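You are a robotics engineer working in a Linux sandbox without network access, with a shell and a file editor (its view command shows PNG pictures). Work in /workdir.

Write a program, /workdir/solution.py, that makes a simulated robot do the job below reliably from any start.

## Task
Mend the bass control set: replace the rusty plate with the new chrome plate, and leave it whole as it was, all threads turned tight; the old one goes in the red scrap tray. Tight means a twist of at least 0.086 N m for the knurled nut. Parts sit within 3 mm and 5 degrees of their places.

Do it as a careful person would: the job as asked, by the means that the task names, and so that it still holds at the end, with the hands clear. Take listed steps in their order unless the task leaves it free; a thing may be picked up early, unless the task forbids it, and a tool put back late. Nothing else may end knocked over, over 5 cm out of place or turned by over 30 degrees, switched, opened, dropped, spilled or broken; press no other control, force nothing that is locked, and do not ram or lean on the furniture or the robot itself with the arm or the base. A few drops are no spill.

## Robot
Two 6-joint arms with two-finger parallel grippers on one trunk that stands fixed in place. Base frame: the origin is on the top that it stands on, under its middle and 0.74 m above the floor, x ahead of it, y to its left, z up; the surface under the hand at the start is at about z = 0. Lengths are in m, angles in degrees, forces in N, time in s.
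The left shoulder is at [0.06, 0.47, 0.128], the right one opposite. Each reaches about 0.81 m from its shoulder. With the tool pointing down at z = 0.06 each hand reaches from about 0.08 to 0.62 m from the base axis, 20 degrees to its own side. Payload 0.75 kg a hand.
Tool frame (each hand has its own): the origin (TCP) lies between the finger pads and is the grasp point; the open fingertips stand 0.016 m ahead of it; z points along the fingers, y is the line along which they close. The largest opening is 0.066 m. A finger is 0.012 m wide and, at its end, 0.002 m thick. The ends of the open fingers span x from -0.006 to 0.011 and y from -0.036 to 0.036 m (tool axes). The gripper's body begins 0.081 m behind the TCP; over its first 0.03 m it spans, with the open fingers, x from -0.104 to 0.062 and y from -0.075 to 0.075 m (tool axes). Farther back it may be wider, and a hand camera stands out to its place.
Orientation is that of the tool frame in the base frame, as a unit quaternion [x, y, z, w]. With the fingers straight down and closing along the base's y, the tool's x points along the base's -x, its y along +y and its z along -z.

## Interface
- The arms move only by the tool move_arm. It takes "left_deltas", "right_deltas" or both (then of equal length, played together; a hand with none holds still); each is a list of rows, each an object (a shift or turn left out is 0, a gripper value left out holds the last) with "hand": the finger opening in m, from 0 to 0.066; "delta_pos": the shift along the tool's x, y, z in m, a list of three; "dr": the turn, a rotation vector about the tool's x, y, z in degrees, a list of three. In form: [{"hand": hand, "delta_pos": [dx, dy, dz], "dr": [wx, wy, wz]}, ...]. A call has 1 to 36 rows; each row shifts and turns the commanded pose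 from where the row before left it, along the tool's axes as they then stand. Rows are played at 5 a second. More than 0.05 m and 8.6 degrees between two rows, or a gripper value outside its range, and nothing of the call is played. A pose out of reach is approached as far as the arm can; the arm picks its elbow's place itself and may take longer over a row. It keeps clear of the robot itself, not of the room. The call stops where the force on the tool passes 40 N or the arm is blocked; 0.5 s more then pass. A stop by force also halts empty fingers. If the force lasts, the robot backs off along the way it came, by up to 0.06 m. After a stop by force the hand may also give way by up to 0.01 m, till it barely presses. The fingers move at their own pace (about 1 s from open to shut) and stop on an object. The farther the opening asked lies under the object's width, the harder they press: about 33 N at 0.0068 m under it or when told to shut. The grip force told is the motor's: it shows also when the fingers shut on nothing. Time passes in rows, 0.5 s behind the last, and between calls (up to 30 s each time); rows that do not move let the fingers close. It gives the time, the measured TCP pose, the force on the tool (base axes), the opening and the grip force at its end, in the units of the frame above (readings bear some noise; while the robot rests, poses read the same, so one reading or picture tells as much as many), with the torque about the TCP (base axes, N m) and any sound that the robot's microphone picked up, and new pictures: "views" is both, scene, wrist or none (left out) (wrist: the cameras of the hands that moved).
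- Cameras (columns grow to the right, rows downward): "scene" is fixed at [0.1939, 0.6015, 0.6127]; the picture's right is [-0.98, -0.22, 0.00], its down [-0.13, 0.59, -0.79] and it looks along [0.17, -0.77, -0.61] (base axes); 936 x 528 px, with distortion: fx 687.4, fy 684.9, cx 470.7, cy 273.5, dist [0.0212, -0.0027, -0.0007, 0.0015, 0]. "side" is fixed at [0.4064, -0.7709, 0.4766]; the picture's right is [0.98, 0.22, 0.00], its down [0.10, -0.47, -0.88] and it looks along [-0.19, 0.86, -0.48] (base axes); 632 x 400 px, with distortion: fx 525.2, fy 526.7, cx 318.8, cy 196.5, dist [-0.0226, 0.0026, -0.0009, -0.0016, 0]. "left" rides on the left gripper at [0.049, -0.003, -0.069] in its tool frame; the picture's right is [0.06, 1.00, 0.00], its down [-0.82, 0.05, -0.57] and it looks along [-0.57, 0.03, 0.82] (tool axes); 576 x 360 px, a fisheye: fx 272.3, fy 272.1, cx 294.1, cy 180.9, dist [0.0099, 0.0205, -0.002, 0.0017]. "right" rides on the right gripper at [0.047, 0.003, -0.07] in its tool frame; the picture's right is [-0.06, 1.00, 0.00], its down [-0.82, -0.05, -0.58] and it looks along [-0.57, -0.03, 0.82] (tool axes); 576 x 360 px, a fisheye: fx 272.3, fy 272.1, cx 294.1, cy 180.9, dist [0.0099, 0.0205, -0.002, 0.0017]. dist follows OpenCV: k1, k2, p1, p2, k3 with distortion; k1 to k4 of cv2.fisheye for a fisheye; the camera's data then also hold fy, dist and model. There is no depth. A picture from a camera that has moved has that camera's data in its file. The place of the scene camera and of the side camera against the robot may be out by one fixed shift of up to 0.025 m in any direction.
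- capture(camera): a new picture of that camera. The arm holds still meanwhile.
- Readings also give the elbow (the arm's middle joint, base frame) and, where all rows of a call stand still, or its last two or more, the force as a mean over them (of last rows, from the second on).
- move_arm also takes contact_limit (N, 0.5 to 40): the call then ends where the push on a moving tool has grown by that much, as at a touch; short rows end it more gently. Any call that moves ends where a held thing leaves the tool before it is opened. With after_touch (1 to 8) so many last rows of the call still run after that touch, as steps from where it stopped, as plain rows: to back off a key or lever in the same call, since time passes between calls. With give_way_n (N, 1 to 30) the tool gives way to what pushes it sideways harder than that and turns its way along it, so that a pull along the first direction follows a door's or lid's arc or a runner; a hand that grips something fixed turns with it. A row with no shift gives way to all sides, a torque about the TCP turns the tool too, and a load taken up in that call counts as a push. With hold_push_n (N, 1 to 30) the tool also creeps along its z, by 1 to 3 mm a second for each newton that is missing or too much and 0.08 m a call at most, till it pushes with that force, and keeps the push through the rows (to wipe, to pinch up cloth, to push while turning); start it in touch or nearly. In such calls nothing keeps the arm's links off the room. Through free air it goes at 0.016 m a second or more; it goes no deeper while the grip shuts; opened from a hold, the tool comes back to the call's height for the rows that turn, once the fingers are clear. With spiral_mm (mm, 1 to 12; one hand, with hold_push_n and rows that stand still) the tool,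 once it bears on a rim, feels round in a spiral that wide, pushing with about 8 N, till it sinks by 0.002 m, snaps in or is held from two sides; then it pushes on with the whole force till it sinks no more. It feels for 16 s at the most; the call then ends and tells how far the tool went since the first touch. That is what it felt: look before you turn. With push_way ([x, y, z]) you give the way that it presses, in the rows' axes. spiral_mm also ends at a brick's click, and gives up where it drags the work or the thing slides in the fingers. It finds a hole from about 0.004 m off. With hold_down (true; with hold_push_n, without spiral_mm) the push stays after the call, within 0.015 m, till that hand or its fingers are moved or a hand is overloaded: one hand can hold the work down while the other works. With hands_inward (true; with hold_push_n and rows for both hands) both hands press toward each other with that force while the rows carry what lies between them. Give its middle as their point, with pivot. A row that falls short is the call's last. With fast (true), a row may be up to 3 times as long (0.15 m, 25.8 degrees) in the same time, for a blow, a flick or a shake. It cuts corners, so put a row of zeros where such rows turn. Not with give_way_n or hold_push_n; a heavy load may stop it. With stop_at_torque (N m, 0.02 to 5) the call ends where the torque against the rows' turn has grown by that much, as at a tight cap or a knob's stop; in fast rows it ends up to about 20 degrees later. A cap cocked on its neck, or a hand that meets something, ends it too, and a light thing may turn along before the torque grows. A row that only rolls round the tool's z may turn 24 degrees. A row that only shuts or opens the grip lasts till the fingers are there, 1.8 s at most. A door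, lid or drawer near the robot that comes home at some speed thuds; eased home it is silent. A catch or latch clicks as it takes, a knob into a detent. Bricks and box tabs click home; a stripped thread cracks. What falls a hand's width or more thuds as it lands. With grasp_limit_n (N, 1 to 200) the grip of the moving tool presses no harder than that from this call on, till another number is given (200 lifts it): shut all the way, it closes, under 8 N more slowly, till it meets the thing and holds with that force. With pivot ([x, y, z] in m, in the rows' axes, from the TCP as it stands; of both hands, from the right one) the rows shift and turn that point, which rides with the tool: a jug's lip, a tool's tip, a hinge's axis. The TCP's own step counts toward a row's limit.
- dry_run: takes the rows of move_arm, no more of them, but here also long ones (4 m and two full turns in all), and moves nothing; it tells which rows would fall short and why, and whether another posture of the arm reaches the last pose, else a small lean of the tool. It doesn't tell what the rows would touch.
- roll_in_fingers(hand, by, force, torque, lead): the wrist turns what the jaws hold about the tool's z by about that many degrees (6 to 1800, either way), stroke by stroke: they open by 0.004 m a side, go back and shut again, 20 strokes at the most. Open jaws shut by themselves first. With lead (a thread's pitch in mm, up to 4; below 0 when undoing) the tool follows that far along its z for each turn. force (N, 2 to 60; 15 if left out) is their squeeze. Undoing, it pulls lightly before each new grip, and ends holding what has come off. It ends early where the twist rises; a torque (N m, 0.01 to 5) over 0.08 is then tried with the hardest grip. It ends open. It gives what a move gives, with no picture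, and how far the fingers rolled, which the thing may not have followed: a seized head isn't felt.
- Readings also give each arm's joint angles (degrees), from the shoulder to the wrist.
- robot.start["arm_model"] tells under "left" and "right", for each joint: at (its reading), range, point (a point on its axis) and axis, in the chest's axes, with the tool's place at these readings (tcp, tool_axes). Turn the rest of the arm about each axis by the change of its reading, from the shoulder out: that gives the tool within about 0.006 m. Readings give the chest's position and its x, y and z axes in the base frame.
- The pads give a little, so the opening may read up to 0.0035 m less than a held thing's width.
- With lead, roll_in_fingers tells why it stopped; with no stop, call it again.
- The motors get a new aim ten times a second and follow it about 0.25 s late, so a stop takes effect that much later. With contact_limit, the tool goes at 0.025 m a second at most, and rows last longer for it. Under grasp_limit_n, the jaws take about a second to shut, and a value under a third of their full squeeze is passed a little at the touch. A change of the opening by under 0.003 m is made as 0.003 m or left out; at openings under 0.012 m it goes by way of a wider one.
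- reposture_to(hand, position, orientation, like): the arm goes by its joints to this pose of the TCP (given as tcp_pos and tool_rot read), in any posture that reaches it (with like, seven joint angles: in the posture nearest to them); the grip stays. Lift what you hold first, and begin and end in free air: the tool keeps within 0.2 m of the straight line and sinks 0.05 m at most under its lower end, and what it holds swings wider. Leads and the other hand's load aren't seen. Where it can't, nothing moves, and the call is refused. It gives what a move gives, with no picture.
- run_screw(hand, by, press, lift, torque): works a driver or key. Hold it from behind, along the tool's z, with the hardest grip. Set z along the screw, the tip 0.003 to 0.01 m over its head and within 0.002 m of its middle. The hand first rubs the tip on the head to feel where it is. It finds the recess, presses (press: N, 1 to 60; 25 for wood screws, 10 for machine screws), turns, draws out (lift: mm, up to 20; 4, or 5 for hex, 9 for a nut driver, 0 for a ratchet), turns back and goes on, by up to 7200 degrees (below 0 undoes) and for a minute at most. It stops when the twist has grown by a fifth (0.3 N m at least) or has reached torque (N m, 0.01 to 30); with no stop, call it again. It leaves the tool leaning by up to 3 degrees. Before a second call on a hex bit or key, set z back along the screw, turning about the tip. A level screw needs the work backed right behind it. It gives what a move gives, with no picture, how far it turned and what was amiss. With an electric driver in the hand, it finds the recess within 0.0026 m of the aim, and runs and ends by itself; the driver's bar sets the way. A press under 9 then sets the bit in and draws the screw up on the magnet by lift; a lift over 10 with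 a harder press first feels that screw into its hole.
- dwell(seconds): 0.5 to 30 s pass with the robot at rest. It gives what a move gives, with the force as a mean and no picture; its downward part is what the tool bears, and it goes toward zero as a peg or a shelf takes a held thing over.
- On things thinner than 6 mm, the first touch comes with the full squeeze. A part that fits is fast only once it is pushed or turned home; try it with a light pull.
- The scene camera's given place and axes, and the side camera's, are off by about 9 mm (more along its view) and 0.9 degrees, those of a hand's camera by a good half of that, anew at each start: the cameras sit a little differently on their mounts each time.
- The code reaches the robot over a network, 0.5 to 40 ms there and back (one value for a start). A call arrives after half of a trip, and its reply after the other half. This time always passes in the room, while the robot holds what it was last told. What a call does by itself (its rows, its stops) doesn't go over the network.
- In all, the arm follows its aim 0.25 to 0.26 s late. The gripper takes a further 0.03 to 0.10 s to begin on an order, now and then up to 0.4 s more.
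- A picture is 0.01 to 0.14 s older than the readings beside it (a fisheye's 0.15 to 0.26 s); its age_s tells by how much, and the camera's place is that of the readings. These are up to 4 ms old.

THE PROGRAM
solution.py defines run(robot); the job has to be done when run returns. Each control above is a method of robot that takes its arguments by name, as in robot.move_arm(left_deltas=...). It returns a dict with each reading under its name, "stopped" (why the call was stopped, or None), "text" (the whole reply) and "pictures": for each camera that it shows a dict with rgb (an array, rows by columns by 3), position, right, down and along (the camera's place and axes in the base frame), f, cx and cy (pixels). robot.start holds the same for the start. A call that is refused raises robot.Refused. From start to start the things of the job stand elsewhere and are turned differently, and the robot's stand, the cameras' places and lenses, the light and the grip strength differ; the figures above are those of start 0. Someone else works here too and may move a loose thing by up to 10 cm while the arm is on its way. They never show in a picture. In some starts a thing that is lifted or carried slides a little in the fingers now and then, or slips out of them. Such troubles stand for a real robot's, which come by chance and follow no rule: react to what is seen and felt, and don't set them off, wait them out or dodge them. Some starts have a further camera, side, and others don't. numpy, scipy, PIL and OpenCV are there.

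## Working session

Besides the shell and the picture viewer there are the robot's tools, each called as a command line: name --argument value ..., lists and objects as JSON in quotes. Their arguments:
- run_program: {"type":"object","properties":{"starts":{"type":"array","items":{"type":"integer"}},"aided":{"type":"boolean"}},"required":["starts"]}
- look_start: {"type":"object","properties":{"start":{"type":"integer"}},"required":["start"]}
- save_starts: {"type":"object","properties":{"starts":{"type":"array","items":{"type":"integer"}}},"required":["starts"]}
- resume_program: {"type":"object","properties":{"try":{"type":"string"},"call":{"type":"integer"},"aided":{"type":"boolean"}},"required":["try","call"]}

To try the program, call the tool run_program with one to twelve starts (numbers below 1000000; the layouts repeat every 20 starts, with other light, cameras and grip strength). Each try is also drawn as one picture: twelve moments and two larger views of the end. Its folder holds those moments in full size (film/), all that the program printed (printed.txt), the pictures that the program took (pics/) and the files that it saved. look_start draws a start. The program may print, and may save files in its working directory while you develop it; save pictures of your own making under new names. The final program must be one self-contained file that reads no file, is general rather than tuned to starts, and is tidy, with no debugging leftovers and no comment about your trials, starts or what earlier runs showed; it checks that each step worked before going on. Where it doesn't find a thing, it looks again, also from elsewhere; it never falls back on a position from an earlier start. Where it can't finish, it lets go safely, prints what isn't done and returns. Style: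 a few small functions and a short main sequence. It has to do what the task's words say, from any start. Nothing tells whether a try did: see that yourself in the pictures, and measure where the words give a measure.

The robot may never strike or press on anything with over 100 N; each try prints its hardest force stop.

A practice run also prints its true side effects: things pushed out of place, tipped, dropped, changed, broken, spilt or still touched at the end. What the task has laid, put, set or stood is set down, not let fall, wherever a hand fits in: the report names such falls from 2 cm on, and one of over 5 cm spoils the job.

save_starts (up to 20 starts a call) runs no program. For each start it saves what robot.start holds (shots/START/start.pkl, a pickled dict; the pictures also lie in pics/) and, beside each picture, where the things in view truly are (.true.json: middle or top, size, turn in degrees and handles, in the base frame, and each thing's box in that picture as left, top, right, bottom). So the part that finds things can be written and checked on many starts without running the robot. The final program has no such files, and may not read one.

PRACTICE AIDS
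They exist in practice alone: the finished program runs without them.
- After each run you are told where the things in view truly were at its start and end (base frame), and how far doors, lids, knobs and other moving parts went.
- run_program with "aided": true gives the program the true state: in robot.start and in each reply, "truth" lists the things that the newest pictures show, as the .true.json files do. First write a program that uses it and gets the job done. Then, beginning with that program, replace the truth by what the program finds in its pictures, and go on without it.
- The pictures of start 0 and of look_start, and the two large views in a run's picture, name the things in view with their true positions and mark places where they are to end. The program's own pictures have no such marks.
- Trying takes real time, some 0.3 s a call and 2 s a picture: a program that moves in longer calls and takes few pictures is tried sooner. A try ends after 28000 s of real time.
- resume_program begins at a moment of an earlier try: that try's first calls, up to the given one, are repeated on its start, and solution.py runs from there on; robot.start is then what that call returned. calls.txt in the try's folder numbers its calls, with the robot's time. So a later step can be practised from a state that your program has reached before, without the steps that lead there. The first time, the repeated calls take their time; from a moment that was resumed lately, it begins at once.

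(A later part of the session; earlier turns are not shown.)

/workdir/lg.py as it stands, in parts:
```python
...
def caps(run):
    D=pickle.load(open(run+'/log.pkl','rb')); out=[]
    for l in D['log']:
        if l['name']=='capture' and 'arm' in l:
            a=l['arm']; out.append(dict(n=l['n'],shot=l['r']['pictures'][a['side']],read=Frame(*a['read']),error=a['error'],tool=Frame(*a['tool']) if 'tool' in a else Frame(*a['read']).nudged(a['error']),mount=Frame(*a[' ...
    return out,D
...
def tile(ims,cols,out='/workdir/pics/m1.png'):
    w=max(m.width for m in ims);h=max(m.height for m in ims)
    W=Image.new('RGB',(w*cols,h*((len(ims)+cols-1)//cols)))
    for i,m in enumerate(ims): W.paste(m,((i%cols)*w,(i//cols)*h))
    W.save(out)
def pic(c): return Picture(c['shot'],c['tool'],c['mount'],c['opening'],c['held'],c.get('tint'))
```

run_program --starts '[77,0,2,10,1,4,6,9,3,5,7,12]'

```text
start 77: the program ran to its end; ended at 3093 s after 6859 calls; force stops 0; side effects: none; picture: runs/054_start77/film.png
truly, at the start (base frame, m): chrome plate middle [0.331, 0.159, 0.019], turned 0.0 degrees; knurled nut middle [0.316, 0.062, 0.039], turned -90.0 degrees; dome knob middle [0.316, 0.062, 0.053], turned -90.0 degrees; knurled nut middle [0.316, 0.01, 0.039], turned -90.0 degrees; dome knob middle [0.316, 0.01, 0.053], turned -90.0 degrees; knurled nut middle [0.316, -0.042, 0.039], turned -90.0 degrees; dome knob middle [0.316, -0.042, 0.053], turned -90.0 degrees; rusty plate middle [0.316, 0.01, 0.035], turned -90.0 degrees; red scrap tray top [0.227, -0.177, 0.004], turned -105.0 degrees; plate rest middle [0.331, 0.159, 0.009], turned -90.0 degrees; scrap tray middle [0.227, -0.177, 0.014], turned -105.0 degrees; leaflet middle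 [0.581, -0.087, 0.133], turned -95.0 degrees; keeper bar middle [0.356, -0.43, 0.018], turned -90.0 degrees; keeper bar middle [0.301, -0.43, 0.018], turned -90.0 degrees; ribbed board middle [0.301, -0.43, 0.007], turned -90.0 degrees; ferrite bar middle [0.246, -0.43, 0.018], turned -90.0 degrees
truly, at the end (base frame, m): chrome plate middle [0.331, 0.159, 0.019], turned 0.0 degrees; knurled nut middle [0.316, 0.062, 0.039], turned -90.0 degrees; dome knob middle [0.316, 0.062, 0.053], turned -90.0 degrees; knurled nut middle [0.316, 0.01, 0.039], turned -90.0 degrees; dome knob middle [0.316, 0.01, 0.054], turned -94.0 degrees; knurled nut middle [0.316, -0.042, 0.039], turned -90.0 degrees; dome knob middle [0.244, -0.041, 0.009], turned -90.0 degrees; rusty plate middle [0.316, 0.01, 0.035], turned -90.0 degrees; red scrap tray top [0.227, -0.177, 0.004], turned -105.0 degrees; ferrite bar middle [0.246, -0.43, 0.018], turned -90.0 degrees; keeper bar middle [0.301, -0.43, 0.018], turned -90.0 degrees; ribbed board middle [0.301, -0.43, 0.007], turned -90.0 degrees; keeper bar middle [0.356, -0.43, 0.018], turned -90.0 degrees; scrap tray middle [0.227, -0.177, 0.014], turned -105.0 degrees; pickup base middle [0.241, -0.61, 0.023], turned -90.0 degrees; plate rest middle [0.331, 0.159, 0.009], turned -90.0 degrees
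gains {'left': np.float64(1.6551724137931034), 'right': np.float64(1.0762331838565022)}
862 park Trouble('there is no room for the knob')
1525 park Trouble('there is no room for the knob')
2186 park Trouble('there is no room for the knob')
2850 park Trouble('there is no room for the knob')
3512 park Trouble('there is no room for the knob')
4174 park Trouble('there is no room for the knob')
4842 park Trouble('there is no room for the knob')
5505 park Trouble('there is no room for the knob')
6168 park Trouble('there is no room for the knob')
6831 park Trouble('there is no room for the knob')
Stopped, as there is no room for the knob. Not done: pull knob 2 off; pull knob 3 off; undo nut 3; undo nut 2; undo nut 1; lay the rusty plate in the tray; fit the chrome plate; fit and tighten nut 3; fit and tighten nut 2; fit and tighten nut 1; push knob 1 on; push knob 2 on; push knob 3 on.
calls 6859 real 2694

start 0: the program ran to its end; ended at 2105 s after 2205 calls; force stops 0; side effects: none; picture: runs/054_start0/film.png
truly, at the start (base frame, m): chrome plate middle [0.268, 0.137, 0.019], turned -23.0 degrees; knurled nut middle [0.366, 0.012, 0.039], turned -90.0 degrees; dome knob middle [0.366, 0.012, 0.053], turned -90.0 degrees; knurled nut middle [0.366, -0.04, 0.039], turned -90.0 degrees; dome knob middle [0.366, -0.04, 0.053], turned -90.0 degrees; knurled nut middle [0.366, -0.092, 0.039], turned -90.0 degrees; dome knob middle [0.366, -0.092, 0.053], turned -90.0 degrees; rusty plate middle [0.366, -0.04, 0.035], turned -90.0 degrees; red scrap tray top [0.318, -0.256, 0.004], turned -88.0 degrees; scrap tray middle [0.318, -0.256, 0.014], turned -88.0 degrees; plate rest middle [0.268, 0.137, 0.009], turned -113.0 degrees; leaflet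 middle [0.608, 0.037, 0.133], turned -94.0 degrees; ferrite bar middle [0.296, -0.48, 0.018], turned -90.0 degrees; keeper bar middle [0.351, -0.48, 0.018], turned -90.0 degrees; ribbed board middle [0.351, -0.48, 0.007], turned -90.0 degrees; keeper bar middle [0.406, -0.48, 0.018], turned -90.0 degrees
truly, at the end (base frame, m): chrome plate middle [0.366, -0.04, 0.035], turned -90.0 degrees; knurled nut middle [0.366, 0.012, 0.039], turned 164.0 degrees; dome knob middle [0.366, 0.012, 0.053], turned -91.0 degrees; knurled nut middle [0.366, -0.04, 0.039], turned 100.0 degrees; dome knob middle [0.366, -0.04, 0.053], turned -89.0 degrees; knurled nut middle [0.366, -0.092, 0.039], turned 128.0 degrees; dome knob middle [0.366, -0.092, 0.053], turned -89.0 degrees; rusty plate middle [0.318, -0.25, 0.005], turned -179.0 degrees; red scrap tray top [0.319, -0.256, 0.004], turned -88.0 degrees; ferrite bar middle [0.296, -0.48, 0.018], turned -90.0 degrees; keeper bar middle [0.351, -0.48, 0.018], turned -90.0 degrees; scrap tray middle [0.319, -0.256, 0.014], turned -88.0 degrees; ribbed board middle [0.351, -0.48, 0.007], turned -90.0 degrees; keeper bar middle [0.406, -0.48, 0.018], turned -90.0 degrees; plate rest middle [0.268, 0.137, 0.009], turned -113.0 degrees; pickup base middle [0.291, -0.66, 0.023], turned -90.0 degrees
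gains {'left': np.float64(0.6097560975609756), 'right': np.float64(0.5813953488372093)}
The chrome plate is fitted, its nuts are tight, the knobs are on and the rusty plate is in the tray.
calls 2205 real 1400

start 2: the program ran to its end; ended at 2026 s after 2146 calls; force stops 0; side effects: none; picture: runs/054_start2/film.png
truly, at the start (base frame, m): chrome plate middle [0.242, 0.136, 0.019], turned -10.0 degrees; knurled nut middle [0.366, 0.112, 0.039], turned -90.0 degrees; dome knob middle [0.366, 0.112, 0.053], turned -90.0 degrees; knurled nut middle [0.366, 0.06, 0.039], turned -90.0 degrees; dome knob middle [0.366, 0.06, 0.053], turned -90.0 degrees; knurled nut middle [0.366, 0.008, 0.039], turned -90.0 degrees; dome knob middle [0.366, 0.008, 0.053], turned -90.0 degrees; rusty plate middle [0.366, 0.06, 0.035], turned -90.0 degrees; red scrap tray top [0.34, -0.152, 0.004], turned -96.0 degrees; plate rest middle [0.242, 0.136, 0.009], turned -100.0 degrees; scrap tray middle [0.34, -0.152, 0.014], turned -96.0 degrees; leaflet middle [0.588, 0.034, 0.133], turned -89.0 degrees; keeper bar middle [0.351, -0.38, 0.018], turned -90.0 degrees; ferrite bar middle [0.296, -0.38, 0.018], turned -90.0 degrees; keeper bar middle [0.406, -0.38, 0.018], turned -90.0 degrees; ribbed board middle [0.351, -0.38, 0.007], turned -90.0 degrees
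truly, at the end (base frame, m): chrome plate middle [0.366, 0.061, 0.035], turned -91.0 degrees; knurled nut middle [0.366, 0.112, 0.039], turned 164.0 degrees; dome knob middle [0.366, 0.112, 0.053], turned -91.0 degrees; knurled nut middle [0.366, 0.06, 0.039], turned -62.0 degrees; dome knob middle [0.366, 0.06, 0.053], turned -91.0 degrees; knurled nut middle [0.366, 0.008, 0.039], turned 156.0 degrees; dome knob middle [0.366, 0.008, 0.053], turned -90.0 degrees; rusty plate middle [0.342, -0.16, 0.005], turned 173.0 degrees; red scrap tray top [0.34, -0.155, 0.004], turned -96.0 degrees; ferrite bar middle [0.296, -0.38, 0.018], turned -90.0 degrees; keeper bar middle [0.351, -0.38, 0.018], turned -90.0 degrees; ribbed board middle [0.351, -0.38, 0.007], turned -90.0 degrees; keeper bar middle [0.406, -0.38, 0.018], turned -90.0 degrees; pickup base middle [0.291, -0.56, 0.023], turned -90.0 degrees; pickup shell middle [0.411, -0.56, 0.011], turned -90.0 degrees; plate rest middle [0.242, 0.136, 0.009], turned -100.0 degrees
gains {'left': np.float64(0.704225352112676), 'right': np.float64(0.5747126436781609)}
The chrome plate is fitted, its nuts are tight, the knobs are on and the rusty plate is in the tray.
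calls 2146 real 1385

start 10: the program ran to its end; ended at 2245 s after 2427 calls; force stops 0; side effects: none; picture: runs/054_start10/film.png
truly, at the start (base frame, m): chrome plate middle [0.345, 0.151, 0.019], turned -5.0 degrees; knurled nut middle [0.366, 0.012, 0.039], turned -90.0 degrees; dome knob middle [0.366, 0.012, 0.053], turned -90.0 degrees; knurled nut middle [0.366, -0.04, 0.039], turned -90.0 degrees; dome knob middle [0.366, -0.04, 0.053], turned -90.0 degrees; knurled nut middle [0.366, -0.092, 0.039], turned -90.0 degrees; dome knob middle [0.366, -0.092, 0.053], turned -90.0 degrees; rusty plate middle [0.366, -0.04, 0.035], turned -90.0 degrees; red scrap tray top [0.294, -0.248, 0.004], turned -100.0 degrees; plate rest middle [0.345, 0.151, 0.009], turned -95.0 degrees; scrap tray middle [0.294, -0.248, 0.014], turned -100.0 degrees; leaflet middle [0.609, 0.017, 0.133], turned -84.0 degrees; ferrite bar middle [0.296, -0.48, 0.018], turned -90.0 degrees; keeper bar middle [0.351, -0.48, 0.018], turned -90.0 degrees; ribbed board middle [0.351, -0.48, 0.007], turned -90.0 degrees; keeper bar middle [0.406, -0.48, 0.018], turned -90.0 degrees
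truly, at the end (base frame, m): chrome plate middle [0.366, -0.041, 0.035], turned -90.0 degrees; knurled nut middle [0.366, 0.012, 0.039], turned 161.0 degrees; dome knob middle [0.366, 0.012, 0.053], turned -90.0 degrees; knurled nut middle [0.366, -0.04, 0.039], turned -136.0 degrees; dome knob middle [0.366, -0.04, 0.053], turned -88.0 degrees; knurled nut middle [0.366, -0.092, 0.039], turned 89.0 degrees; dome knob middle [0.366, -0.092, 0.053], turned -90.0 degrees; rusty plate middle [0.294, -0.243, 0.005], turned 172.0 degrees; red scrap tray top [0.294, -0.248, 0.004], turned -100.0 degrees; ferrite bar middle [0.296, -0.48, 0.018], turned -90.0 degrees; keeper bar middle [0.351, -0.48, 0.018], turned -90.0 degrees; scrap tray middle [0.294, -0.248, 0.014], turned -100.0 degrees; ribbed board middle [0.351, -0.48, 0.007], turned -90.0 degrees; keeper bar middle [0.406, -0.48, 0.018], turned -90.0 degrees; plate rest middle [0.345, 0.151, 0.009], turned -95.0 degrees; pickup base middle [0.291, -0.66, 0.023], turned -90.0 degrees
gains {'left': np.float64(0.591715976331361), 'right': np.float64(0.8264462809917356)}
The chrome plate is fitted, its nuts are tight, the knobs are on and the rusty plate is in the tray.
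calls 2427 real 1476

start 1: the program ran to its end; ended at 2031 s after 2146 calls; force stops 0; side effects: none; picture: runs/054_start1/film.png
truly, at the start (base frame, m): chrome plate middle [0.405, 0.202, 0.019], turned 32.0 degrees; knurled nut middle [0.316, 0.062, 0.039], turned -90.0 degrees; dome knob middle [0.316, 0.062, 0.053], turned -90.0 degrees; knurled nut middle [0.316, 0.01, 0.039], turned -90.0 degrees; dome knob middle [0.316, 0.01, 0.053], turned -90.0 degrees; knurled nut middle [0.316, -0.042, 0.039], turned -90.0 degrees; dome knob middle [0.316, -0.042, 0.053], turned -90.0 degrees; rusty plate middle [0.316, 0.01, 0.035], turned -90.0 degrees; red scrap tray top [0.223, -0.042, 0.004], turned 5.0 degrees; scrap tray middle [0.223, -0.042, 0.014], turned 5.0 degrees; plate rest middle [0.405, 0.202, 0.009], turned -58.0 degrees; leaflet middle [0.492, -0.111, 0.133], turned -82.0 degrees; keeper bar middle [0.301, -0.43, 0.018], turned -90.0 degrees; ferrite bar middle [0.246, -0.43, 0.018], turned -90.0 degrees
truly, at the end (base frame, m): chrome plate middle [0.316, 0.01, 0.035], turned -91.0 degrees; knurled nut middle [0.316, 0.062, 0.039], turned 153.0 degrees; dome knob middle [0.316, 0.062, 0.053], turned -90.0 degrees; knurled nut middle [0.316, 0.01, 0.039], turned 150.0 degrees; dome knob middle [0.316, 0.01, 0.053], turned -91.0 degrees; knurled nut middle [0.316, -0.042, 0.039], turned 132.0 degrees; dome knob middle [0.316, -0.042, 0.053], turned -90.0 degrees; rusty plate middle [0.226, -0.042, 0.005], turned -84.0 degrees; red scrap tray top [0.223, -0.042, 0.004], turned 5.0 degrees; ferrite bar middle [0.246, -0.43, 0.018], turned -90.0 degrees; keeper bar middle [0.301, -0.43, 0.018], turned -90.0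 degrees; ribbed board middle [0.301, -0.43, 0.007], turned -90.0 degrees; keeper bar middle [0.356, -0.43, 0.018], turned -90.0 degrees; pickup base middle [0.241, -0.61, 0.023], turned -90.0 degrees; plate rest middle [0.405, 0.202, 0.009], turned -58.0 degrees; pickup shell middle [0.361, -0.61, 0.011], turned -90.0 degrees
gains {'left': np.float64(1.4457831325301205), 'right': np.float64(1.1428571428571428)}
The chrome plate is fitted, its nuts are tight, the knobs are on and the rusty plate is in the tray.
calls 2146 real 1381

start 4: the program ran to its end; ended at 2074 s after 2199 calls; force stops 0; side effects: none; picture: runs/054_start4/film.png
truly, at the start (base frame, m): chrome plate middle [0.296, 0.291, 0.019], turned -29.0 degrees; knurled nut middle [0.266, 0.112, 0.039], turned -90.0 degrees; dome knob middle [0.266, 0.112, 0.053], turned -90.0 degrees; knurled nut middle [0.266, 0.06, 0.039], turned -90.0 degrees; dome knob middle [0.266, 0.06, 0.053], turned -90.0 degrees; knurled nut middle [0.266, 0.008, 0.039], turned -90.0 degrees; dome knob middle [0.266, 0.008, 0.053], turned -90.0 degrees; rusty plate middle [0.266, 0.06, 0.035], turned -90.0 degrees; red scrap tray top [0.298, -0.105, 0.004], turned 82.0 degrees; scrap tray middle [0.298, -0.105, 0.014], turned 82.0 degrees; plate rest middle [0.296, 0.291, 0.009], turned -119.0 degrees; leaflet middle [0.549, 0.128, 0.133], turned -90.0 degrees; keeper bar middle [0.306, -0.38, 0.018], turned -90.0 degrees; keeper bar middle [0.251, -0.38, 0.018], turned -90.0 degrees; ribbed board middle [0.251, -0.38, 0.007], turned -90.0 degrees; ferrite bar middle [0.196, -0.38, 0.018], turned -90.0 degrees
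truly, at the end (base frame, m): chrome plate middle [0.266, 0.06, 0.035], turned -90.0 degrees; knurled nut middle [0.266, 0.112, 0.039], turned 159.0 degrees; dome knob middle [0.266, 0.112, 0.053], turned -90.0 degrees; knurled nut middle [0.266, 0.06, 0.039], turned 157.0 degrees; dome knob middle [0.266, 0.06, 0.053], turned -91.0 degrees; knurled nut middle [0.266, 0.008, 0.039], turned 146.0 degrees; dome knob middle [0.266, 0.008, 0.053], turned -90.0 degrees; rusty plate middle [0.297, -0.101, 0.005], turned 175.0 degrees; red scrap tray top [0.298, -0.107, 0.004], turned 82.0 degrees; keeper bar middle [0.251, -0.38, 0.018], turned -90.0 degrees; ferrite bar middle [0.196, -0.38, 0.018], turned -90.0 degrees; keeper bar middle [0.306, -0.38, 0.018], turned -90.0 degrees; ribbed board middle [0.251, -0.38, 0.007], turned -90.0 degrees; plate rest middle [0.296, 0.291, 0.009], turned -119.0 degrees; pickup base middle [0.191, -0.56, 0.023], turned -90.0 degrees; pickup shell middle [0.311, -0.56, 0.011], turned -90.0 degrees
gains {'left': np.float64(1.5894039735099337), 'right': np.float64(1.5584415584415585)}
The chrome plate is fitted, its nuts are tight, the knobs are on and the rusty plate is in the tray.
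calls 2199 real 1406

start 6: the program ran to its end; ended at 1169 s after 1120 calls; force stops 0; side effects: cp plate old was dropped, not set down; picture: runs/054_start6/film.png
truly, at the start (base frame, m): chrome plate middle [0.331, 0.147, 0.019], turned -19.0 degrees; knurled nut middle [0.316, 0.012, 0.039], turned -90.0 degrees; dome knob middle [0.316, 0.012, 0.053], turned -90.0 degrees; knurled nut middle [0.316, -0.04, 0.039], turned -90.0 degrees; dome knob middle [0.316, -0.04, 0.053], turned -90.0 degrees; knurled nut middle [0.316, -0.092, 0.039], turned -90.0 degrees; dome knob middle [0.316, -0.092, 0.053], turned -90.0 degrees; rusty plate middle [0.316, -0.04, 0.035], turned -90.0 degrees; red scrap tray top [0.292, -0.256, 0.004], turned -88.0 degrees; plate rest middle [0.331, 0.147, 0.009], turned -109.0 degrees; scrap tray middle [0.292, -0.256, 0.014], turned -88.0 degrees; leaflet middle [0.598, -0.103, 0.133], turned -91.0 degrees; keeper bar middle [0.301, -0.48, 0.018], turned -90.0 degrees; ferrite bar middle [0.246, -0.48, 0.018], turned -90.0 degrees; keeper bar middle [0.356, -0.48, 0.018], turned -90.0 degrees; ribbed board middle [0.301, -0.48, 0.007], turned -90.0 degrees
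truly, at the end (base frame, m): chrome plate middle [0.331, 0.147, 0.019], turned -19.0 degrees; knurled nut middle [0.3, 0.092, 0.003], turned 113.0 degrees; dome knob middle [0.245, 0.0, 0.009], turned -89.0 degrees; knurled nut middle [0.209, -0.023, 0.003], turned -23.0 degrees; dome knob middle [0.248, -0.044, 0.009], turned -89.0 degrees; knurled nut middle [0.314, -0.176, 0.003], turned -23.0 degrees; dome knob middle [0.249, -0.09, 0.009], turned -90.0 degrees; rusty plate middle [0.402, -0.042, 0.001], turned -87.0 degrees; red scrap tray top [0.292, -0.256, 0.004], turned -88.0 degrees; ferrite bar middle [0.246, -0.48, 0.018], turned -90.0 degrees; keeper bar middle [0.301, -0.48, 0.018], turned -90.0 degrees; ribbed board middle [0.301, -0.48, 0.007], turned -90.0 degrees; scrap tray middle [0.292, -0.256, 0.014], turned -88.0 degrees; keeper bar middle [0.356, -0.48, 0.018], turned -90.0 degrees; plate rest middle [0.331, 0.147, 0.009], turned -109.0 degrees; pickup base middle [0.241, -0.66, 0.023], turned -90.0 degrees
gains {'left': np.float64(1.348314606741573), 'right': np.float64(1.2834224598930482)}
842 hover Trouble('the rusty plate slipped out of the fingers')
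889 lift_plate Trouble('the rusty plate is not between the fingers')
934 pick_up_plate Trouble('the rusty plate is no longer under the hand')
961 pick_up_plate Trouble('the rusty plate is no longer under the hand')
988 pick_up_plate Trouble('the rusty plate is no longer under the hand')
1014 pick_up_plate Trouble('the rusty plate is no longer under the hand')
1040 pick_up_plate Trouble('the rusty plate is no longer under the hand')
1066 pick_up_plate Trouble('the rusty plate is no longer under the hand')
1092 pick_up_plate Trouble('the rusty plate is no longer under the hand')
1118 pick_up_plate Trouble('the rusty plate is no longer under the hand')
Stopped, as the rusty plate is no longer under the hand. Not done: lay the rusty plate in the tray; fit the chrome plate; fit and tighten nut 3; fit and tighten nut 2; fit and tighten nut 1; push knob 1 on; push knob 2 on; push knob 3 on.
calls 1120 real 979

start 9: the program ran to its end; ended at 2128 s after 2184 calls; force stops 0; side effects: none; picture: runs/054_start9/film.png
truly, at the start (base frame, m): chrome plate middle [0.267, 0.197, 0.019], turned 3.0 degrees; knurled nut middle [0.366, 0.112, 0.039], turned -90.0 degrees; dome knob middle [0.366, 0.112, 0.053], turned -90.0 degrees; knurled nut middle [0.366, 0.06, 0.039], turned -90.0 degrees; dome knob middle [0.366, 0.06, 0.053], turned -90.0 degrees; knurled nut middle [0.366, 0.008, 0.039], turned -90.0 degrees; dome knob middle [0.366, 0.008, 0.053], turned -90.0 degrees; rusty plate middle [0.366, 0.06, 0.035], turned -90.0 degrees; red scrap tray top [0.255, -0.15, 0.004], turned -95.0 degrees; scrap tray middle [0.255, -0.15, 0.014], turned -95.0 degrees; plate rest middle [0.267, 0.197, 0.009], turned -87.0 degrees; leaflet middle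 [0.623, 0.011, 0.133], turned -84.0 degrees; keeper bar middle [0.351, -0.38, 0.018], turned -90.0 degrees; ferrite bar middle [0.296, -0.38, 0.018], turned -90.0 degrees; keeper bar middle [0.406, -0.38, 0.018], turned -90.0 degrees; ribbed board middle [0.351, -0.38, 0.007], turned -90.0 degrees
truly, at the end (base frame, m): chrome plate middle [0.366, 0.061, 0.035], turned -90.0 degrees; knurled nut middle [0.366, 0.112, 0.039], turned 112.0 degrees; dome knob middle [0.366, 0.112, 0.053], turned -91.0 degrees; knurled nut middle [0.366, 0.06, 0.039], turned 167.0 degrees; dome knob middle [0.366, 0.06, 0.053], turned -92.0 degrees; knurled nut middle [0.366, 0.008, 0.039], turned -103.0 degrees; dome knob middle [0.366, 0.008, 0.053], turned -90.0 degrees; rusty plate middle [0.254, -0.15, 0.005], turned 174.0 degrees; red scrap tray top [0.255, -0.153, 0.004], turned -95.0 degrees; ferrite bar middle [0.296, -0.38, 0.018], turned -90.0 degrees; keeper bar middle [0.351, -0.38, 0.018], turned -90.0 degrees; ribbed board middle [0.351, -0.38, 0.007], turned -90.0 degrees; keeper bar middle [0.406, -0.38, 0.018], turned -90.0 degrees; pickup base middle [0.291, -0.56, 0.023], turned -90.0 degrees; plate rest middle [0.267, 0.198, 0.009], turned -87.0 degrees; pickup shell middle [0.411, -0.56, 0.011], turned -90.0 degrees
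gains {'left': np.float64(1.3259668508287292), 'right': np.float64(1.4201183431952662)}
The chrome plate is fitted, its nuts are tight, the knobs are on and the rusty plate is in the tray.
calls 2184 real 1391

start 3: the program ran to its end; ended at 2142 s after 2186 calls; force stops 0; side effects: none; picture: runs/054_start3/film.png
truly, at the start (base frame, m): chrome plate middle [0.34, 0.235, 0.019], turned -22.0 degrees; knurled nut middle [0.316, 0.062, 0.039], turned -90.0 degrees; dome knob middle [0.316, 0.062, 0.053], turned -90.0 degrees; knurled nut middle [0.316, 0.01, 0.039], turned -90.0 degrees; dome knob middle [0.316, 0.01, 0.053], turned -90.0 degrees; knurled nut middle [0.316, -0.042, 0.039], turned -90.0 degrees; dome knob middle [0.316, -0.042, 0.053], turned -90.0 degrees; rusty plate middle [0.316, 0.01, 0.035], turned -90.0 degrees; red scrap tray top [0.362, -0.218, 0.004], turned -111.0 degrees; plate rest middle [0.34, 0.235, 0.009], turned -112.0 degrees; scrap tray middle [0.362, -0.218, 0.014], turned -111.0 degrees; leaflet middle [0.562, 0.09, 0.133], turned -93.0 degrees; keeper bar middle [0.356, -0.43, 0.018], turned -90.0 degrees; keeper bar middle [0.301, -0.43, 0.018], turned -90.0 degrees; ribbed board middle [0.301, -0.43, 0.007], turned -90.0 degrees; ferrite bar middle [0.246, -0.43, 0.018], turned -90.0 degrees
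truly, at the end (base frame, m): chrome plate middle [0.316, 0.011, 0.035], turned -90.0 degrees; knurled nut middle [0.316, 0.062, 0.039], turned 154.0 degrees; dome knob middle [0.316, 0.062, 0.053], turned -91.0 degrees; knurled nut middle [0.316, 0.01, 0.039], turned 159.0 degrees; dome knob middle [0.316, 0.01, 0.053], turned -91.0 degrees; knurled nut middle [0.316, -0.042, 0.039], turned 135.0 degrees; dome knob middle [0.316, -0.042, 0.053], turned -88.0 degrees; rusty plate middle [0.362, -0.221, 0.005], turned 157.0 degrees; red scrap tray top [0.361, -0.22, 0.004], turned -111.0 degrees; ferrite bar middle [0.246, -0.43, 0.018], turned -90.0 degrees; keeper bar middle [0.301, -0.43, 0.018], turned -90.0 degrees; ribbed board middle [0.301, -0.43, 0.007], turned -90.0 degrees; keeper bar middle [0.356, -0.43, 0.018], turned -90.0 degrees; plate rest middle [0.34, 0.235, 0.009], turned -112.0 degrees; scrap tray middle [0.361, -0.22, 0.014], turned -111.0 degrees; pickup base middle [0.241, -0.61, 0.023], turned -90.0 degrees
gains {'left': np.float64(1.6470588235294117), 'right': np.float64(1.4078212290502794)}
1760 pick_up Trouble('the knob does not stand under the hand')
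The chrome plate is fitted, its nuts are tight, the knobs are on and the rusty plate is in the tray.
calls 2186 real 1413

start 5: the program ran to its end; ended at 2038 s after 2092 calls; force stops 0; side effects: none; picture: runs/054_start5/film.png
truly, at the start (base frame, m): chrome plate middle [0.319, 0.135, 0.019], turned -33.0 degrees; knurled nut middle [0.266, 0.012, 0.039], turned -90.0 degrees; dome knob middle [0.266, 0.012, 0.053], turned -90.0 degrees; knurled nut middle [0.266, -0.04, 0.039], turned -90.0 degrees; dome knob middle [0.266, -0.04, 0.053], turned -90.0 degrees; knurled nut middle [0.266, -0.092, 0.039], turned -90.0 degrees; dome knob middle [0.266, -0.092, 0.053], turned -90.0 degrees; rusty plate middle [0.266, -0.04, 0.035], turned -90.0 degrees; red scrap tray top [0.226, -0.277, 0.004], turned -87.0 degrees; leaflet middle [0.529, -0.047, 0.133], turned -86.0 degrees; plate rest middle [0.319, 0.135, 0.009], turned -123.0 degrees; scrap tray middle [0.226, -0.277, 0.014], turned -87.0 degrees; keeper bar middle [0.306, -0.48, 0.018], turned -90.0 degrees; keeper bar middle [0.251, -0.48, 0.018], turned -90.0 degrees; ribbed board middle [0.251, -0.48, 0.007], turned -90.0 degrees; ferrite bar middle [0.196, -0.48, 0.018], turned -90.0 degrees
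truly, at the end (base frame, m): chrome plate middle [0.266, -0.04, 0.035], turned -91.0 degrees; knurled nut middle [0.266, 0.012, 0.039], turned 156.0 degrees; dome knob middle [0.266, 0.012, 0.053], turned -90.0 degrees; knurled nut middle [0.266, -0.04, 0.039], turned 90.0 degrees; dome knob middle [0.266, -0.04, 0.053], turned -90.0 degrees; knurled nut middle [0.266, -0.092, 0.039], turned 138.0 degrees; dome knob middle [0.266, -0.092, 0.053], turned -90.0 degrees; rusty plate middle [0.226, -0.274, 0.005], turned -177.0 degrees; red scrap tray top [0.227, -0.276, 0.004], turned -87.0 degrees; keeper bar middle [0.251, -0.48, 0.018], turned -90.0 degrees; ferrite bar middle [0.196, -0.48, 0.018], turned -90.0 degrees; scrap tray middle [0.227, -0.276, 0.014], turned -87.0 degrees; keeper bar middle [0.306, -0.48, 0.018], turned -90.0 degrees; ribbed board middle [0.251, -0.48, 0.007], turned -90.0 degrees; plate rest middle [0.319, 0.135, 0.009], turned -123.0 degrees; pickup base middle [0.191, -0.66, 0.023], turned -90.0 degrees
gains {'left': np.float64(1.5272727272727273), 'right': np.float64(1.3475935828877006)}
The chrome plate is fitted, its nuts are tight, the knobs are on and the rusty plate is in the tray.
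calls 2092 real 1386

start 7: the program ran to its end; ended at 2106 s after 2287 calls; force stops 0; side effects: none; picture: runs/054_start7/film.png
truly, at the start (base frame, m): chrome plate middle [0.222, 0.254, 0.019], turned 7.0 degrees; knurled nut middle [0.266, 0.112, 0.039], turned -90.0 degrees; dome knob middle [0.266, 0.112, 0.053], turned -90.0 degrees; knurled nut middle [0.266, 0.06, 0.039], turned -90.0 degrees; dome knob middle [0.266, 0.06, 0.053], turned -90.0 degrees; knurled nut middle [0.266, 0.008, 0.039], turned -90.0 degrees; dome knob middle [0.266, 0.008, 0.053], turned -90.0 degrees; rusty plate middle [0.266, 0.06, 0.035], turned -90.0 degrees; red scrap tray top [0.156, -0.04, 0.004], turned -166.0 degrees; scrap tray middle [0.156, -0.04, 0.014], turned -166.0 degrees; leaflet middle [0.522, -0.043, 0.133], turned -97.0 degrees; plate rest middle [0.222, 0.254, 0.009], turned -83.0 degrees; keeper bar middle [0.306, -0.38, 0.018], turned -90.0 degrees; keeper bar middle [0.251, -0.38, 0.018], turned -90.0 degrees; ribbed board middle [0.251, -0.38, 0.007], turned -90.0 degrees; ferrite bar middle [0.196, -0.38, 0.018], turned -90.0 degrees
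truly, at the end (base frame, m): chrome plate middle [0.266, 0.061, 0.035], turned -91.0 degrees; knurled nut middle [0.266, 0.112, 0.039], turned 160.0 degrees; dome knob middle [0.266, 0.112, 0.053], turned -90.0 degrees; knurled nut middle [0.266, 0.06, 0.039], turned 149.0 degrees; dome knob middle [0.266, 0.06, 0.053], turned -90.0 degrees; knurled nut middle [0.266, 0.008, 0.039], turned 146.0 degrees; dome knob middle [0.266, 0.008, 0.053], turned -90.0 degrees; rusty plate middle [0.155, -0.04, 0.005], turned -77.0 degrees; red scrap tray top [0.155, -0.04, 0.004], turned -166.0 degrees; keeper bar middle [0.251, -0.38, 0.018], turned -90.0 degrees; ferrite bar middle [0.196, -0.38, 0.018], turned -90.0 degrees; keeper bar middle [0.306, -0.38, 0.018], turned -90.0 degrees; ribbed board middle [0.251, -0.38, 0.007], turned -90.0 degrees; plate rest middle [0.222, 0.254, 0.009], turned -83.0 degrees; pickup base middle [0.191, -0.56, 0.023], turned -90.0 degrees; pickup shell middle [0.311, -0.56, 0.011], turned -90.0 degrees
gains {'left': np.float64(1.5849056603773586), 'right': np.float64(1.5460122699386503)}
The chrome plate is fitted, its nuts are tight, the knobs are on and the rusty plate is in the tray.
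calls 2287 real 1433

start 12: the program ran to its end; ended at 2036 s after 2111 calls; force stops 0; side effects: none; picture: runs/054_start12/film.png
truly, at the start (base frame, m): chrome plate middle [0.283, 0.27, 0.019], turned 22.0 degrees; knurled nut middle [0.366, 0.162, 0.039], turned -90.0 degrees; dome knob middle [0.366, 0.162, 0.053], turned -90.0 degrees; knurled nut middle [0.366, 0.11, 0.039], turned -90.0 degrees; dome knob middle [0.366, 0.11, 0.053], turned -90.0 degrees; knurled nut middle [0.366, 0.058, 0.039], turned -90.0 degrees; dome knob middle [0.366, 0.058, 0.053], turned -90.0 degrees; rusty plate middle [0.366, 0.11, 0.035], turned -90.0 degrees; red scrap tray top [0.461, 0.08, 0.004], turned 170.0 degrees; plate rest middle [0.283, 0.27, 0.009], turned -68.0 degrees; scrap tray middle [0.461, 0.08, 0.014], turned 170.0 degrees; leaflet middle [0.636, 0.106, 0.133], turned -90.0 degrees; ferrite bar middle [0.296, -0.33, 0.018], turned -90.0 degrees; keeper bar middle [0.351, -0.33, 0.018], turned -90.0 degrees; ribbed board middle [0.351, -0.33, 0.007], turned -90.0 degrees; keeper bar middle [0.406, -0.33, 0.018], turned -90.0 degrees
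truly, at the end (base frame, m): chrome plate middle [0.366, 0.11, 0.035], turned -90.0 degrees; knurled nut middle [0.366, 0.162, 0.039], turned 129.0 degrees; dome knob middle [0.366, 0.162, 0.053], turned -90.0 degrees; knurled nut middle [0.366, 0.11, 0.039], turned 169.0 degrees; dome knob middle [0.366, 0.11, 0.053], turned -91.0 degrees; knurled nut middle [0.366, 0.058, 0.039], turned 158.0 degrees; dome knob middle [0.366, 0.058, 0.053], turned -90.0 degrees; rusty plate middle [0.464, 0.076, 0.005], turned -99.0 degrees; red scrap tray top [0.464, 0.077, 0.004], turned 170.0 degrees; ferrite bar middle [0.296, -0.33, 0.018], turned -90.0 degrees; pickup base middle [0.291, -0.51, 0.023], turned -90.0 degrees; keeper bar middle [0.351, -0.33, 0.018], turned -90.0 degrees; plate rest middle [0.283, 0.27, 0.009], turned -68.0 degrees; ribbed board middle [0.351, -0.33, 0.007], turned -90.0 degrees; keeper bar middle [0.406, -0.33, 0.018], turned -90.0 degrees; pickup shell middle [0.411, -0.51, 0.011], turned -90.0 degrees
gains {'left': np.float64(1.4), 'right': np.float64(1.6470588235294117)}
The chrome plate is fitted, its nuts are tight, the knobs are on and the rusty plate is in the tray.
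calls 2111 real 1349
```

```bash
cd /workdir; sed -n 1,200p runs/054_start77/trace.txt | grep -v "dry\]" | sed -n 28,60p | cut -c1-170; echo; awk '$1>=800 && $1<=962' runs/054_start6/trace.txt | grep -v "dry\]" | cut -c1-190
```

```text
  73       correct r [-1.7 -9.2  2.   0.1  2.  -0.   1.9]
  87     glide True miss [ 0.6  0.3 -0.8  1.  -0.7 -0.2] r tip [314.7 -46.7  45.2] F [1. 0. 4.] w 34.3
  92     grasp True r tip [314.4 -47.1  44.7] F [0. 2. 0.] w 18.7
  95     [move_arm] heard: pop
 102     glide True miss [-1.2 -2.2  0.8 -1.2  0.6  0. ] r tip [313.1 -49.6  58.5] F [-0.  0. -5.] w 18.7
 104     glide True miss [ 0.4  0.8  0.9 -0.1 -0.   0. ] r tip [313.5 -48.9  62.4] F [-1. -1. -5.] w 18.7
 104   >> park knob-47.3
 132     glide True miss [-0.7  0.1 -0.5  0.7 -0.2 -0.2] r tip [241.3 -47.    6.5] F [1. 2. 5.] w 18.7
 137     glide False miss [-0.1  1.   6.   0.9 -0.3 -0.1] r tip [241.9 -46.    1. ] F [0. 5. 8.] w 18.7
 137     touch -1.0
 155     glide True miss [ 0.  -1.4  0.4 -1.   0.7  0. ] r tip [243.3 -47.4  21.8] F [-1.  0. -5.] w 33.7
 156     >> hover
 161       find knob r30 [242.7 -45.2   0. ] [ 0.   0.  -0.1] d [0.8 0.8] s 0.99
 161 >> carry knob4.7
 161   >> pull_knob knob4.7
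 164     >> approach
 168       fit_base [31 32 37] d [ 0.3  0.2 -0.5 -0.2  0.2 -0.1]
 168       correct l [ 0.3  0.2  1.2  1.   1.  -0.   1.4]
 181     glide True miss [-0.3 -0.5 -0.8  0.1 -0.2 -0.1] l tip [313.7   4.2  45.2] F [ 0. -1.  3.] w 34.3
 186     grasp True l tip [312.7   4.5  45.5] F [-3.  6.  0.] w 18.7
 189     [move_arm] heard: pop
 195     glide True miss [-0.5  1.  -0.8  0.8  0.5 -0. ] l tip [312.1   5.7  57.7] F [-2.  3. -4.] w 18.7
 197     glide True miss [ 0.1 -0.3  1.   0.  -0.   0.1] l tip [312.2   5.4  61.7] F [-2.  3. -5.] w 18.7
 197   >> park knob4.7
 862     !! park Trouble('there is no room for the knob')
 862 >> back_off
 862   >> park knob4.7

 800     >> approach
 804       fit_base [33 32 29] d [-0.1 -0.7  0.   0.5 -0.2  0.1]
 804       correct r [ 0.6 -0.6 -0.9  0.5 -0.9 -0.   0.3]
 821     glide True miss [ 0.2 -0.1 -0.1  0.3 -0.2 -0.3] r tip [318.2 -42.   26.9] F [0. 2. 3.] w 45.7
 826     grasp True r tip [318.  -42.2  26.4] F [-3. -3. -1.] w 31.0
 839     glide True miss [ 0.2 -0.4  0.9 -1.   0.8 -0. ] r tip [318.  -42.8  55.4] F [ 2.  3. -5.] w 31.0
 839   >> lay_in_tray rusty plate-42.0
 839     >> hover
 842       [move_arm] stopped in row 1 (right hand): the held thing left the tool; the commanded pose is now the measured one
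 842       !! hover Trouble('the rusty plate slipped out of the fingers')
 842 >> back_off
 857   glide True miss [-0.2 -0.6 -0.3 -0.4  0.2 -0. ] r tip [317.7 -44.3 123. ] F [-5. -7. -5.] w 10.0
 857 >> carry rusty plate-42.0
 857   >> lift_plate rusty plate-42.0
 857     >> choose_plate_grip rusty plate-42.0
 863     >> approach
 867       fit_base [42 32 34] d [ 0.3  0.4  0.3 -0.1  0.2  0.1]
 867       correct r [ 0.9 -0.1 -0.6  0.4 -0.7 -0.   0.2]
 884     glide True miss [ 0.2 -0.3  0.3  0.8 -0.6 -0. ] r tip [318.4 -42.1  27.3] F [2. 3. 4.] w 46.0
 889     grasp False r tip [318.  -42.4  26.6] F [-1.  0.  1.] w 23.8
 889     !! lift_plate Trouble('the rusty plate is not between the fingers')
 889 >> back_off
 905   glide True miss [-0.2 -1.3 -0.2 -1.2  0.7 -0. ] r tip [317.5 -43.9  46.4] F [-1. -2. -6.] w 33.8
 906 >> carry rusty plate-42.0
 906   >> pick_up_plate rusty plate-42.0
 906     >> choose_plate_grip rusty plate-42.0
 911     >> hover
 916       find rusty plate r30 [332.2 -21.3  18. ] [ 0.   0.  -0.5] d [14. 22.] s 0.43
 921       find rusty plate r30 [334.2  -7.3  18. ] [ 0.   0.  -0.5] d [ 2. 14.] s 0.46
 926       find rusty plate r30 [332.2 -19.3  18. ] [ 0.   0.  -0.5] d [ -2. -12.] s 0.46
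 931       find rusty plate r30 [332.2 -19.3  18. ] [ 0.   0.  -0.5] d [0. 0.] s 0.50
 934     fit_outline [ 2.2 -4.8 -3.5] [-0.8  0.  -0.1] d [ 2.2 -4.8 -3.5 -0.8  0.  -0.1] q 0.31
 934     !! pick_up_plate Trouble('the rusty plate is no longer under the hand')
 934 >> back_off
 948   glide True miss [-0.2 -1.   0.7 -0.6  0.3 -0. ] r tip [328.5 -20.4  94. ] F [-5. -8. -4.] w 45.7
 948 >> carry rusty plate-42.0
 948   >> pick_up_plate rusty plate-42.0
 948     >> choose_plate_grip rusty plate-42.0
 953     >> hover
 958       find rusty plate r30 [332.2 -19.3  18. ] [ 0.   0.  -0.5] d [0. 0.] s 0.47
 961     fit_outline [ 2.9 -2.8 -7.2] [-0.6  0.  -0. ] d [ 2.9 -2.8 -7.2 -0.6  0.  -0. ] q 0.28
 961     !! pick_up_plate Trouble('the rusty plate is no longer under the hand')
 961 >> back_off
```

```bash
cd /workdir; cat > t_77.py <<'E'
from lg import *
g=lambda a:Image.fromarray(np.uint8(np.clip(a,0,1)*255)).convert('RGB').resize((480,300))
C,D=caps('runs/054_start77')
print([(c['n'],c['side'][0]) for c in C[:30]]); print([c['tint'] for c in C if c['tint'] is not None][0],C[12]['tint'],C[14]['tint'])
ims=[]
for c in [C[i] for i in (1,7,20)]:
    p=pic(c); print(p.tint)
    ims+=[Image.fromarray(c['shot']['rgb']).resize((480,300)),g(p.blue/2.7+0.55),g(p.table),g(p.metal)]
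C,D=caps('runs/054_start6')
c=[c for c in C if c['n']<=934][-1]; p=pic(c)
ims+=[Image.fromarray(c['shot']['rgb']).resize((480,300)),g(p.blue/2.7+0.55),g(p.rust),g(p.grey)]
tile(ims,4)
E
python3 t_77.py
```

```text
[(4, 'l'), (7, 'l'), (13, 'r'), (16, 'r'), (25, 'l'), (28, 'l'), (31, 'l'), (34, 'l'), (42, 'r'), (45, 'r'), (48, 'r'), (51, 'r'), (58, 'l'), (62, 'l'), (68, 'r'), (73, 'r'), (111, 'r'), (161, 'r'), (168, 'l'), (204, 'l'), (211, 'l'), (218, 'l'), (224, 'l'), (230, 'l'), (236, 'l'), (242, 'l'), (248, 'l'), (254, 'l'), (260, 'l'), (266, 'l')]
[0.96 1.   0.99] [0.96 1.   0.99] [1.07 1.   0.85]
[0.96 1.   0.99]
[0.96 1.   0.99]
[0.96 1.   0.99]
```

View /workdir/pics/m1.png

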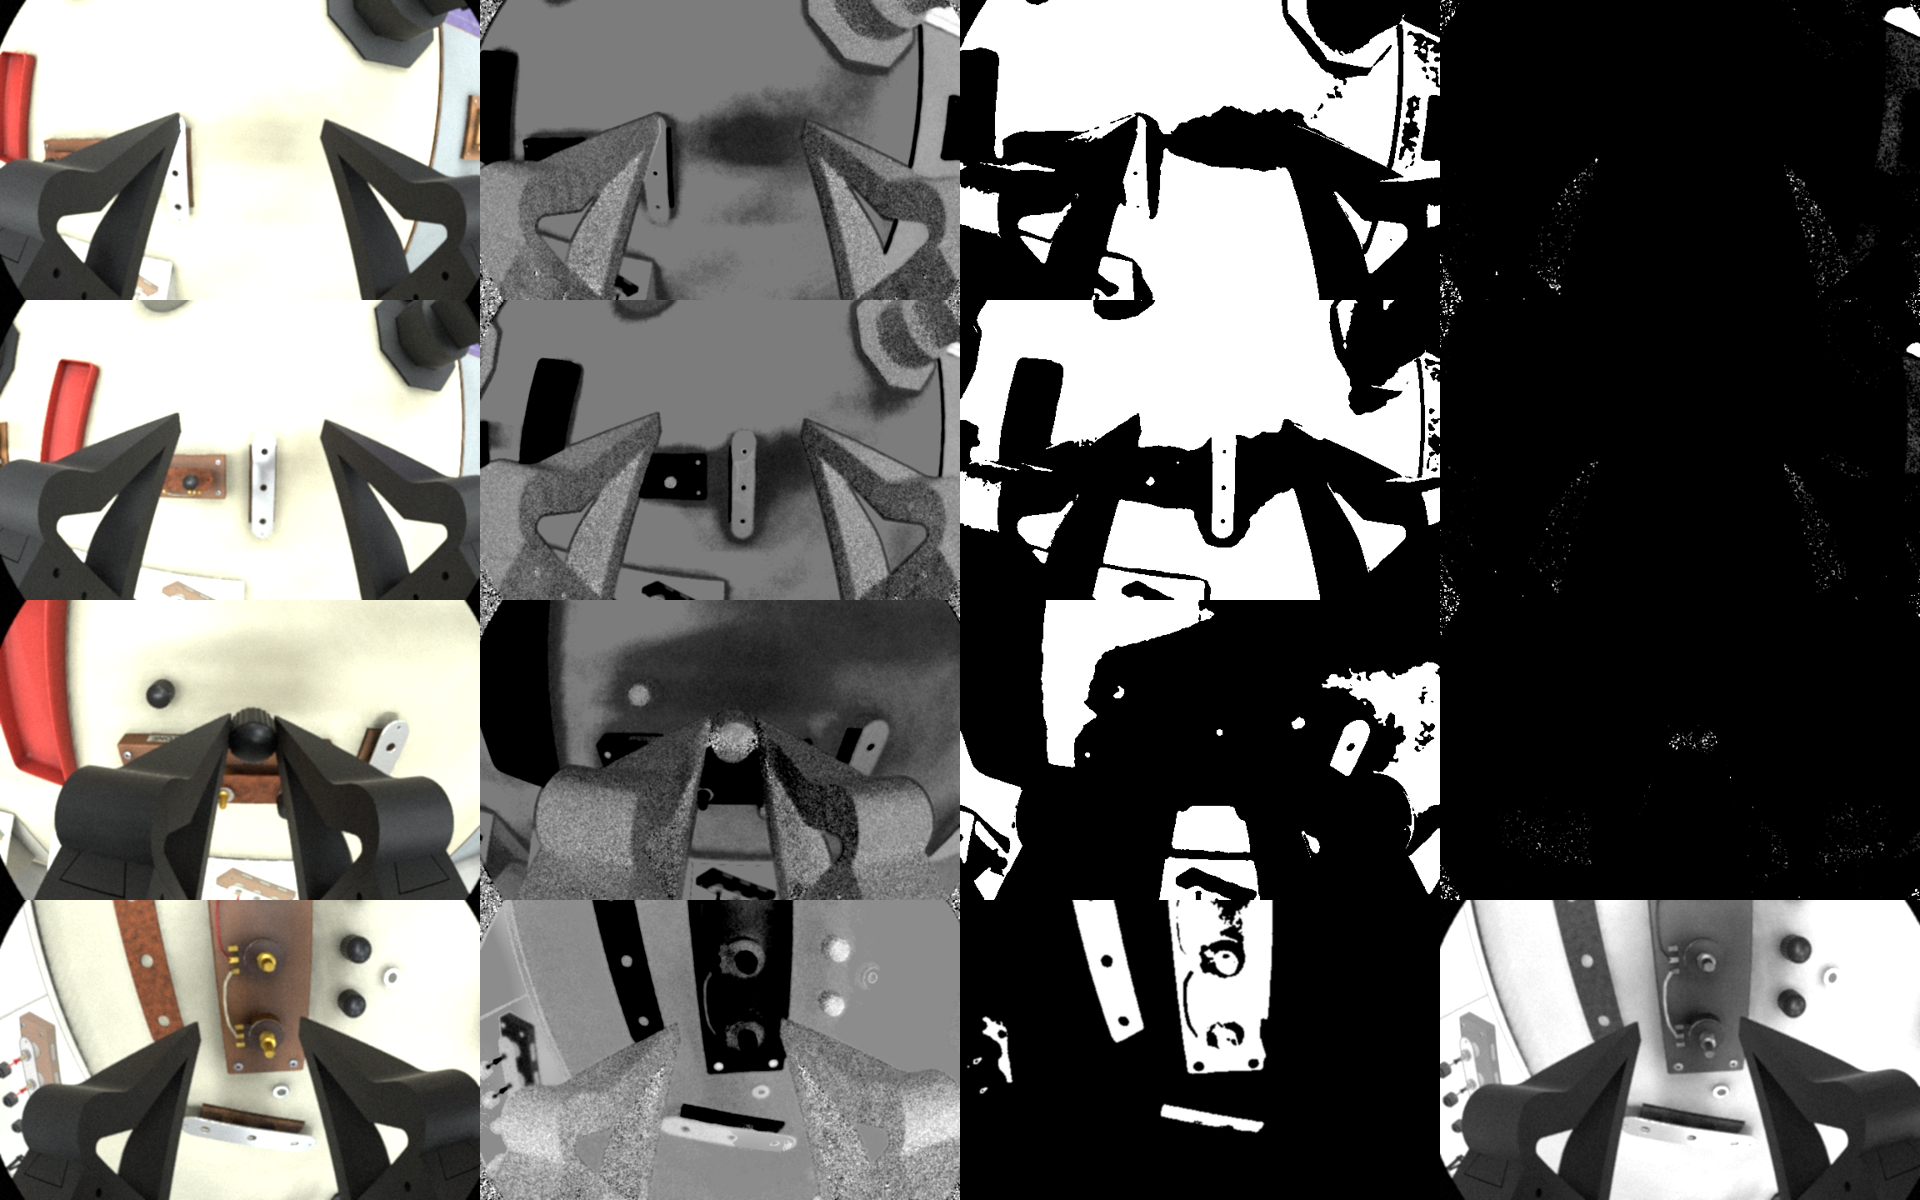

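```bash
cd /workdir; grep -H "find rusty" runs/0[3-5]*/trace.txt | awk '{print $NF}' | sort -n | awk '{b=int($1*10)/10; c[b]++} END{for(k in c) print k,c[k]}' | sort -n; grep -H "find rusty" runs/0[3-5]*/trace.txt | awk '$NF<0.7' | grep -v 054_start6 | cut -c6-150 | head -40; cat exp/drop2.py exp/drop4.py
```

```text
0.4 16
0.5 1
0.8 17
0.9 59
046_start10/trace.txt:1113       find rusty plate r30 [382.9 -25.1  18. ] [ 0.   0.  -1.4] d [16. 24.] s 0.42
046_start10/trace.txt:1128         find rusty plate r140 [318.9 -53.1   0. ] [ 0.   0.  -1.4] d [-48.  -4.] s 0.45
046_start10/trace.txt:1133       find rusty plate r30 [316.9 -53.1   0. ] [ 0.   0.  -1.4] d [-2.  0.] s 0.45
046_start10/trace.txt:1191       find rusty plate r30 [316.9 -51.1   0. ] [ 0.   0.  -1.4] d [0. 2.] s 0.44
046_start10/trace.txt:1249       find rusty plate r30 [316.9 -53.1   0. ] [ 0.   0.  -1.4] d [ 0. -2.] s 0.45
046_start10/trace.txt:1305       find rusty plate r30 [316.9 -53.1   0. ] [ 0.   0.  -1.4] d [0. 0.] s 0.44

def resume(robot):
    idx=_pk.load(open('/workdir/index.pkl','rb')); r=robot.dwell(seconds=0.5)
    def d(v): return abs(v[1]-r['time'])*1e-4+(norm(np.array(v[2])-r['left_tcp_pos'])+norm(np.array(v[3])-r['right_tcp_pos']) if v[2] else 0.01)
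    (run,n),v=min(idx.items(),key=lambda kv:d(kv[1]))
    b=restore(robot,run,n)
    for p in b.knobs+b.nuts+[b.rusty,b.chrome]: vars(p).setdefault('over_seat',False)
    return b,v[0],run
def tell(robot,arm,name,near=None):
    robot.dwell(seconds=1.5)
    T=robot.capture(camera='scene').get('truth',[])+robot.capture(camera=arm.side).get('truth',[])
    L=[(mm(np.array(c)-near).round().astype(int).tolist(),int(t['tilt'])) for c,t in {tuple(t['centre']):t for t in T if t['name'].endswith(name)}.items()]
    old=tell.last.get(name,[]); L.sort(key=lambda x:norm(np.array(x[0][:2])))
    return L[:1]
tell.last={}
PLAN={}
_play=Arm.play
def _play2(arm,rows,aim,**o):
    if PLAN.get('s') and arm.held:
        rows=[dict(r) for r in rows]
        for i,r in enumerate(rows):
            PLAN['s'][0]-=norm(np.array(r.get('delta_pos',[0,0,0.])))
            if PLAN['s'][0]<0:
                name=arm.held.kind.name; del PLAN['s'][0]
                r['hand']=min(arm['gripper_width']+0.007,0.066); rest=rows[i+1:i+3]; rest+=[{}]*(2-len(rest))
                arm.note(arm.robot.move_arm(**{arm.side+'_deltas':(rows[:i+1]+rest)[-36:]},**o)); arm.aim=arm.read.nudged(-arm.sag)
                tip=arm.tool.outer([GRIP_X,0,TIP])
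                m=('DROP',arm.robot.n,name,int(tip[2]*1e3),*tell(arm.robot,arm,name,tip*[1,1,0])); print(*m); tr(*m)
                return _play(arm,[{'hand':0},{},{}],arm.aim)
    return _play(arm,rows,aim,**o)
Arm.play=_play2
def with_drops(bench,drops,first=0,last=None):
    for i,(name,*step) in list(enumerate(steps(bench)))[first:last]:
        PLAN['s']=[s*MM for s in drops.get(i,[])]
        persist(bench,*step)
    PLAN.clear(); bench.arm.retire()

def main(robot):
    bench=Bench(robot); persist(bench,survey); rng=np.random.default_rng(); u=rng.uniform
    drops={rng.integers(0,3):[u(1,8)],rng.integers(3,6):[u(8,40)],6:[u(2,36)],7:[u(20,60),u(20,60)],rng.integers(8,11):[u(12,50)],rng.integers(11,14):[u(12,40)]}
    try: with_drops(bench,drops)
    except Trouble as e: print('GAVE UP',e); clear_hands(bench)
```

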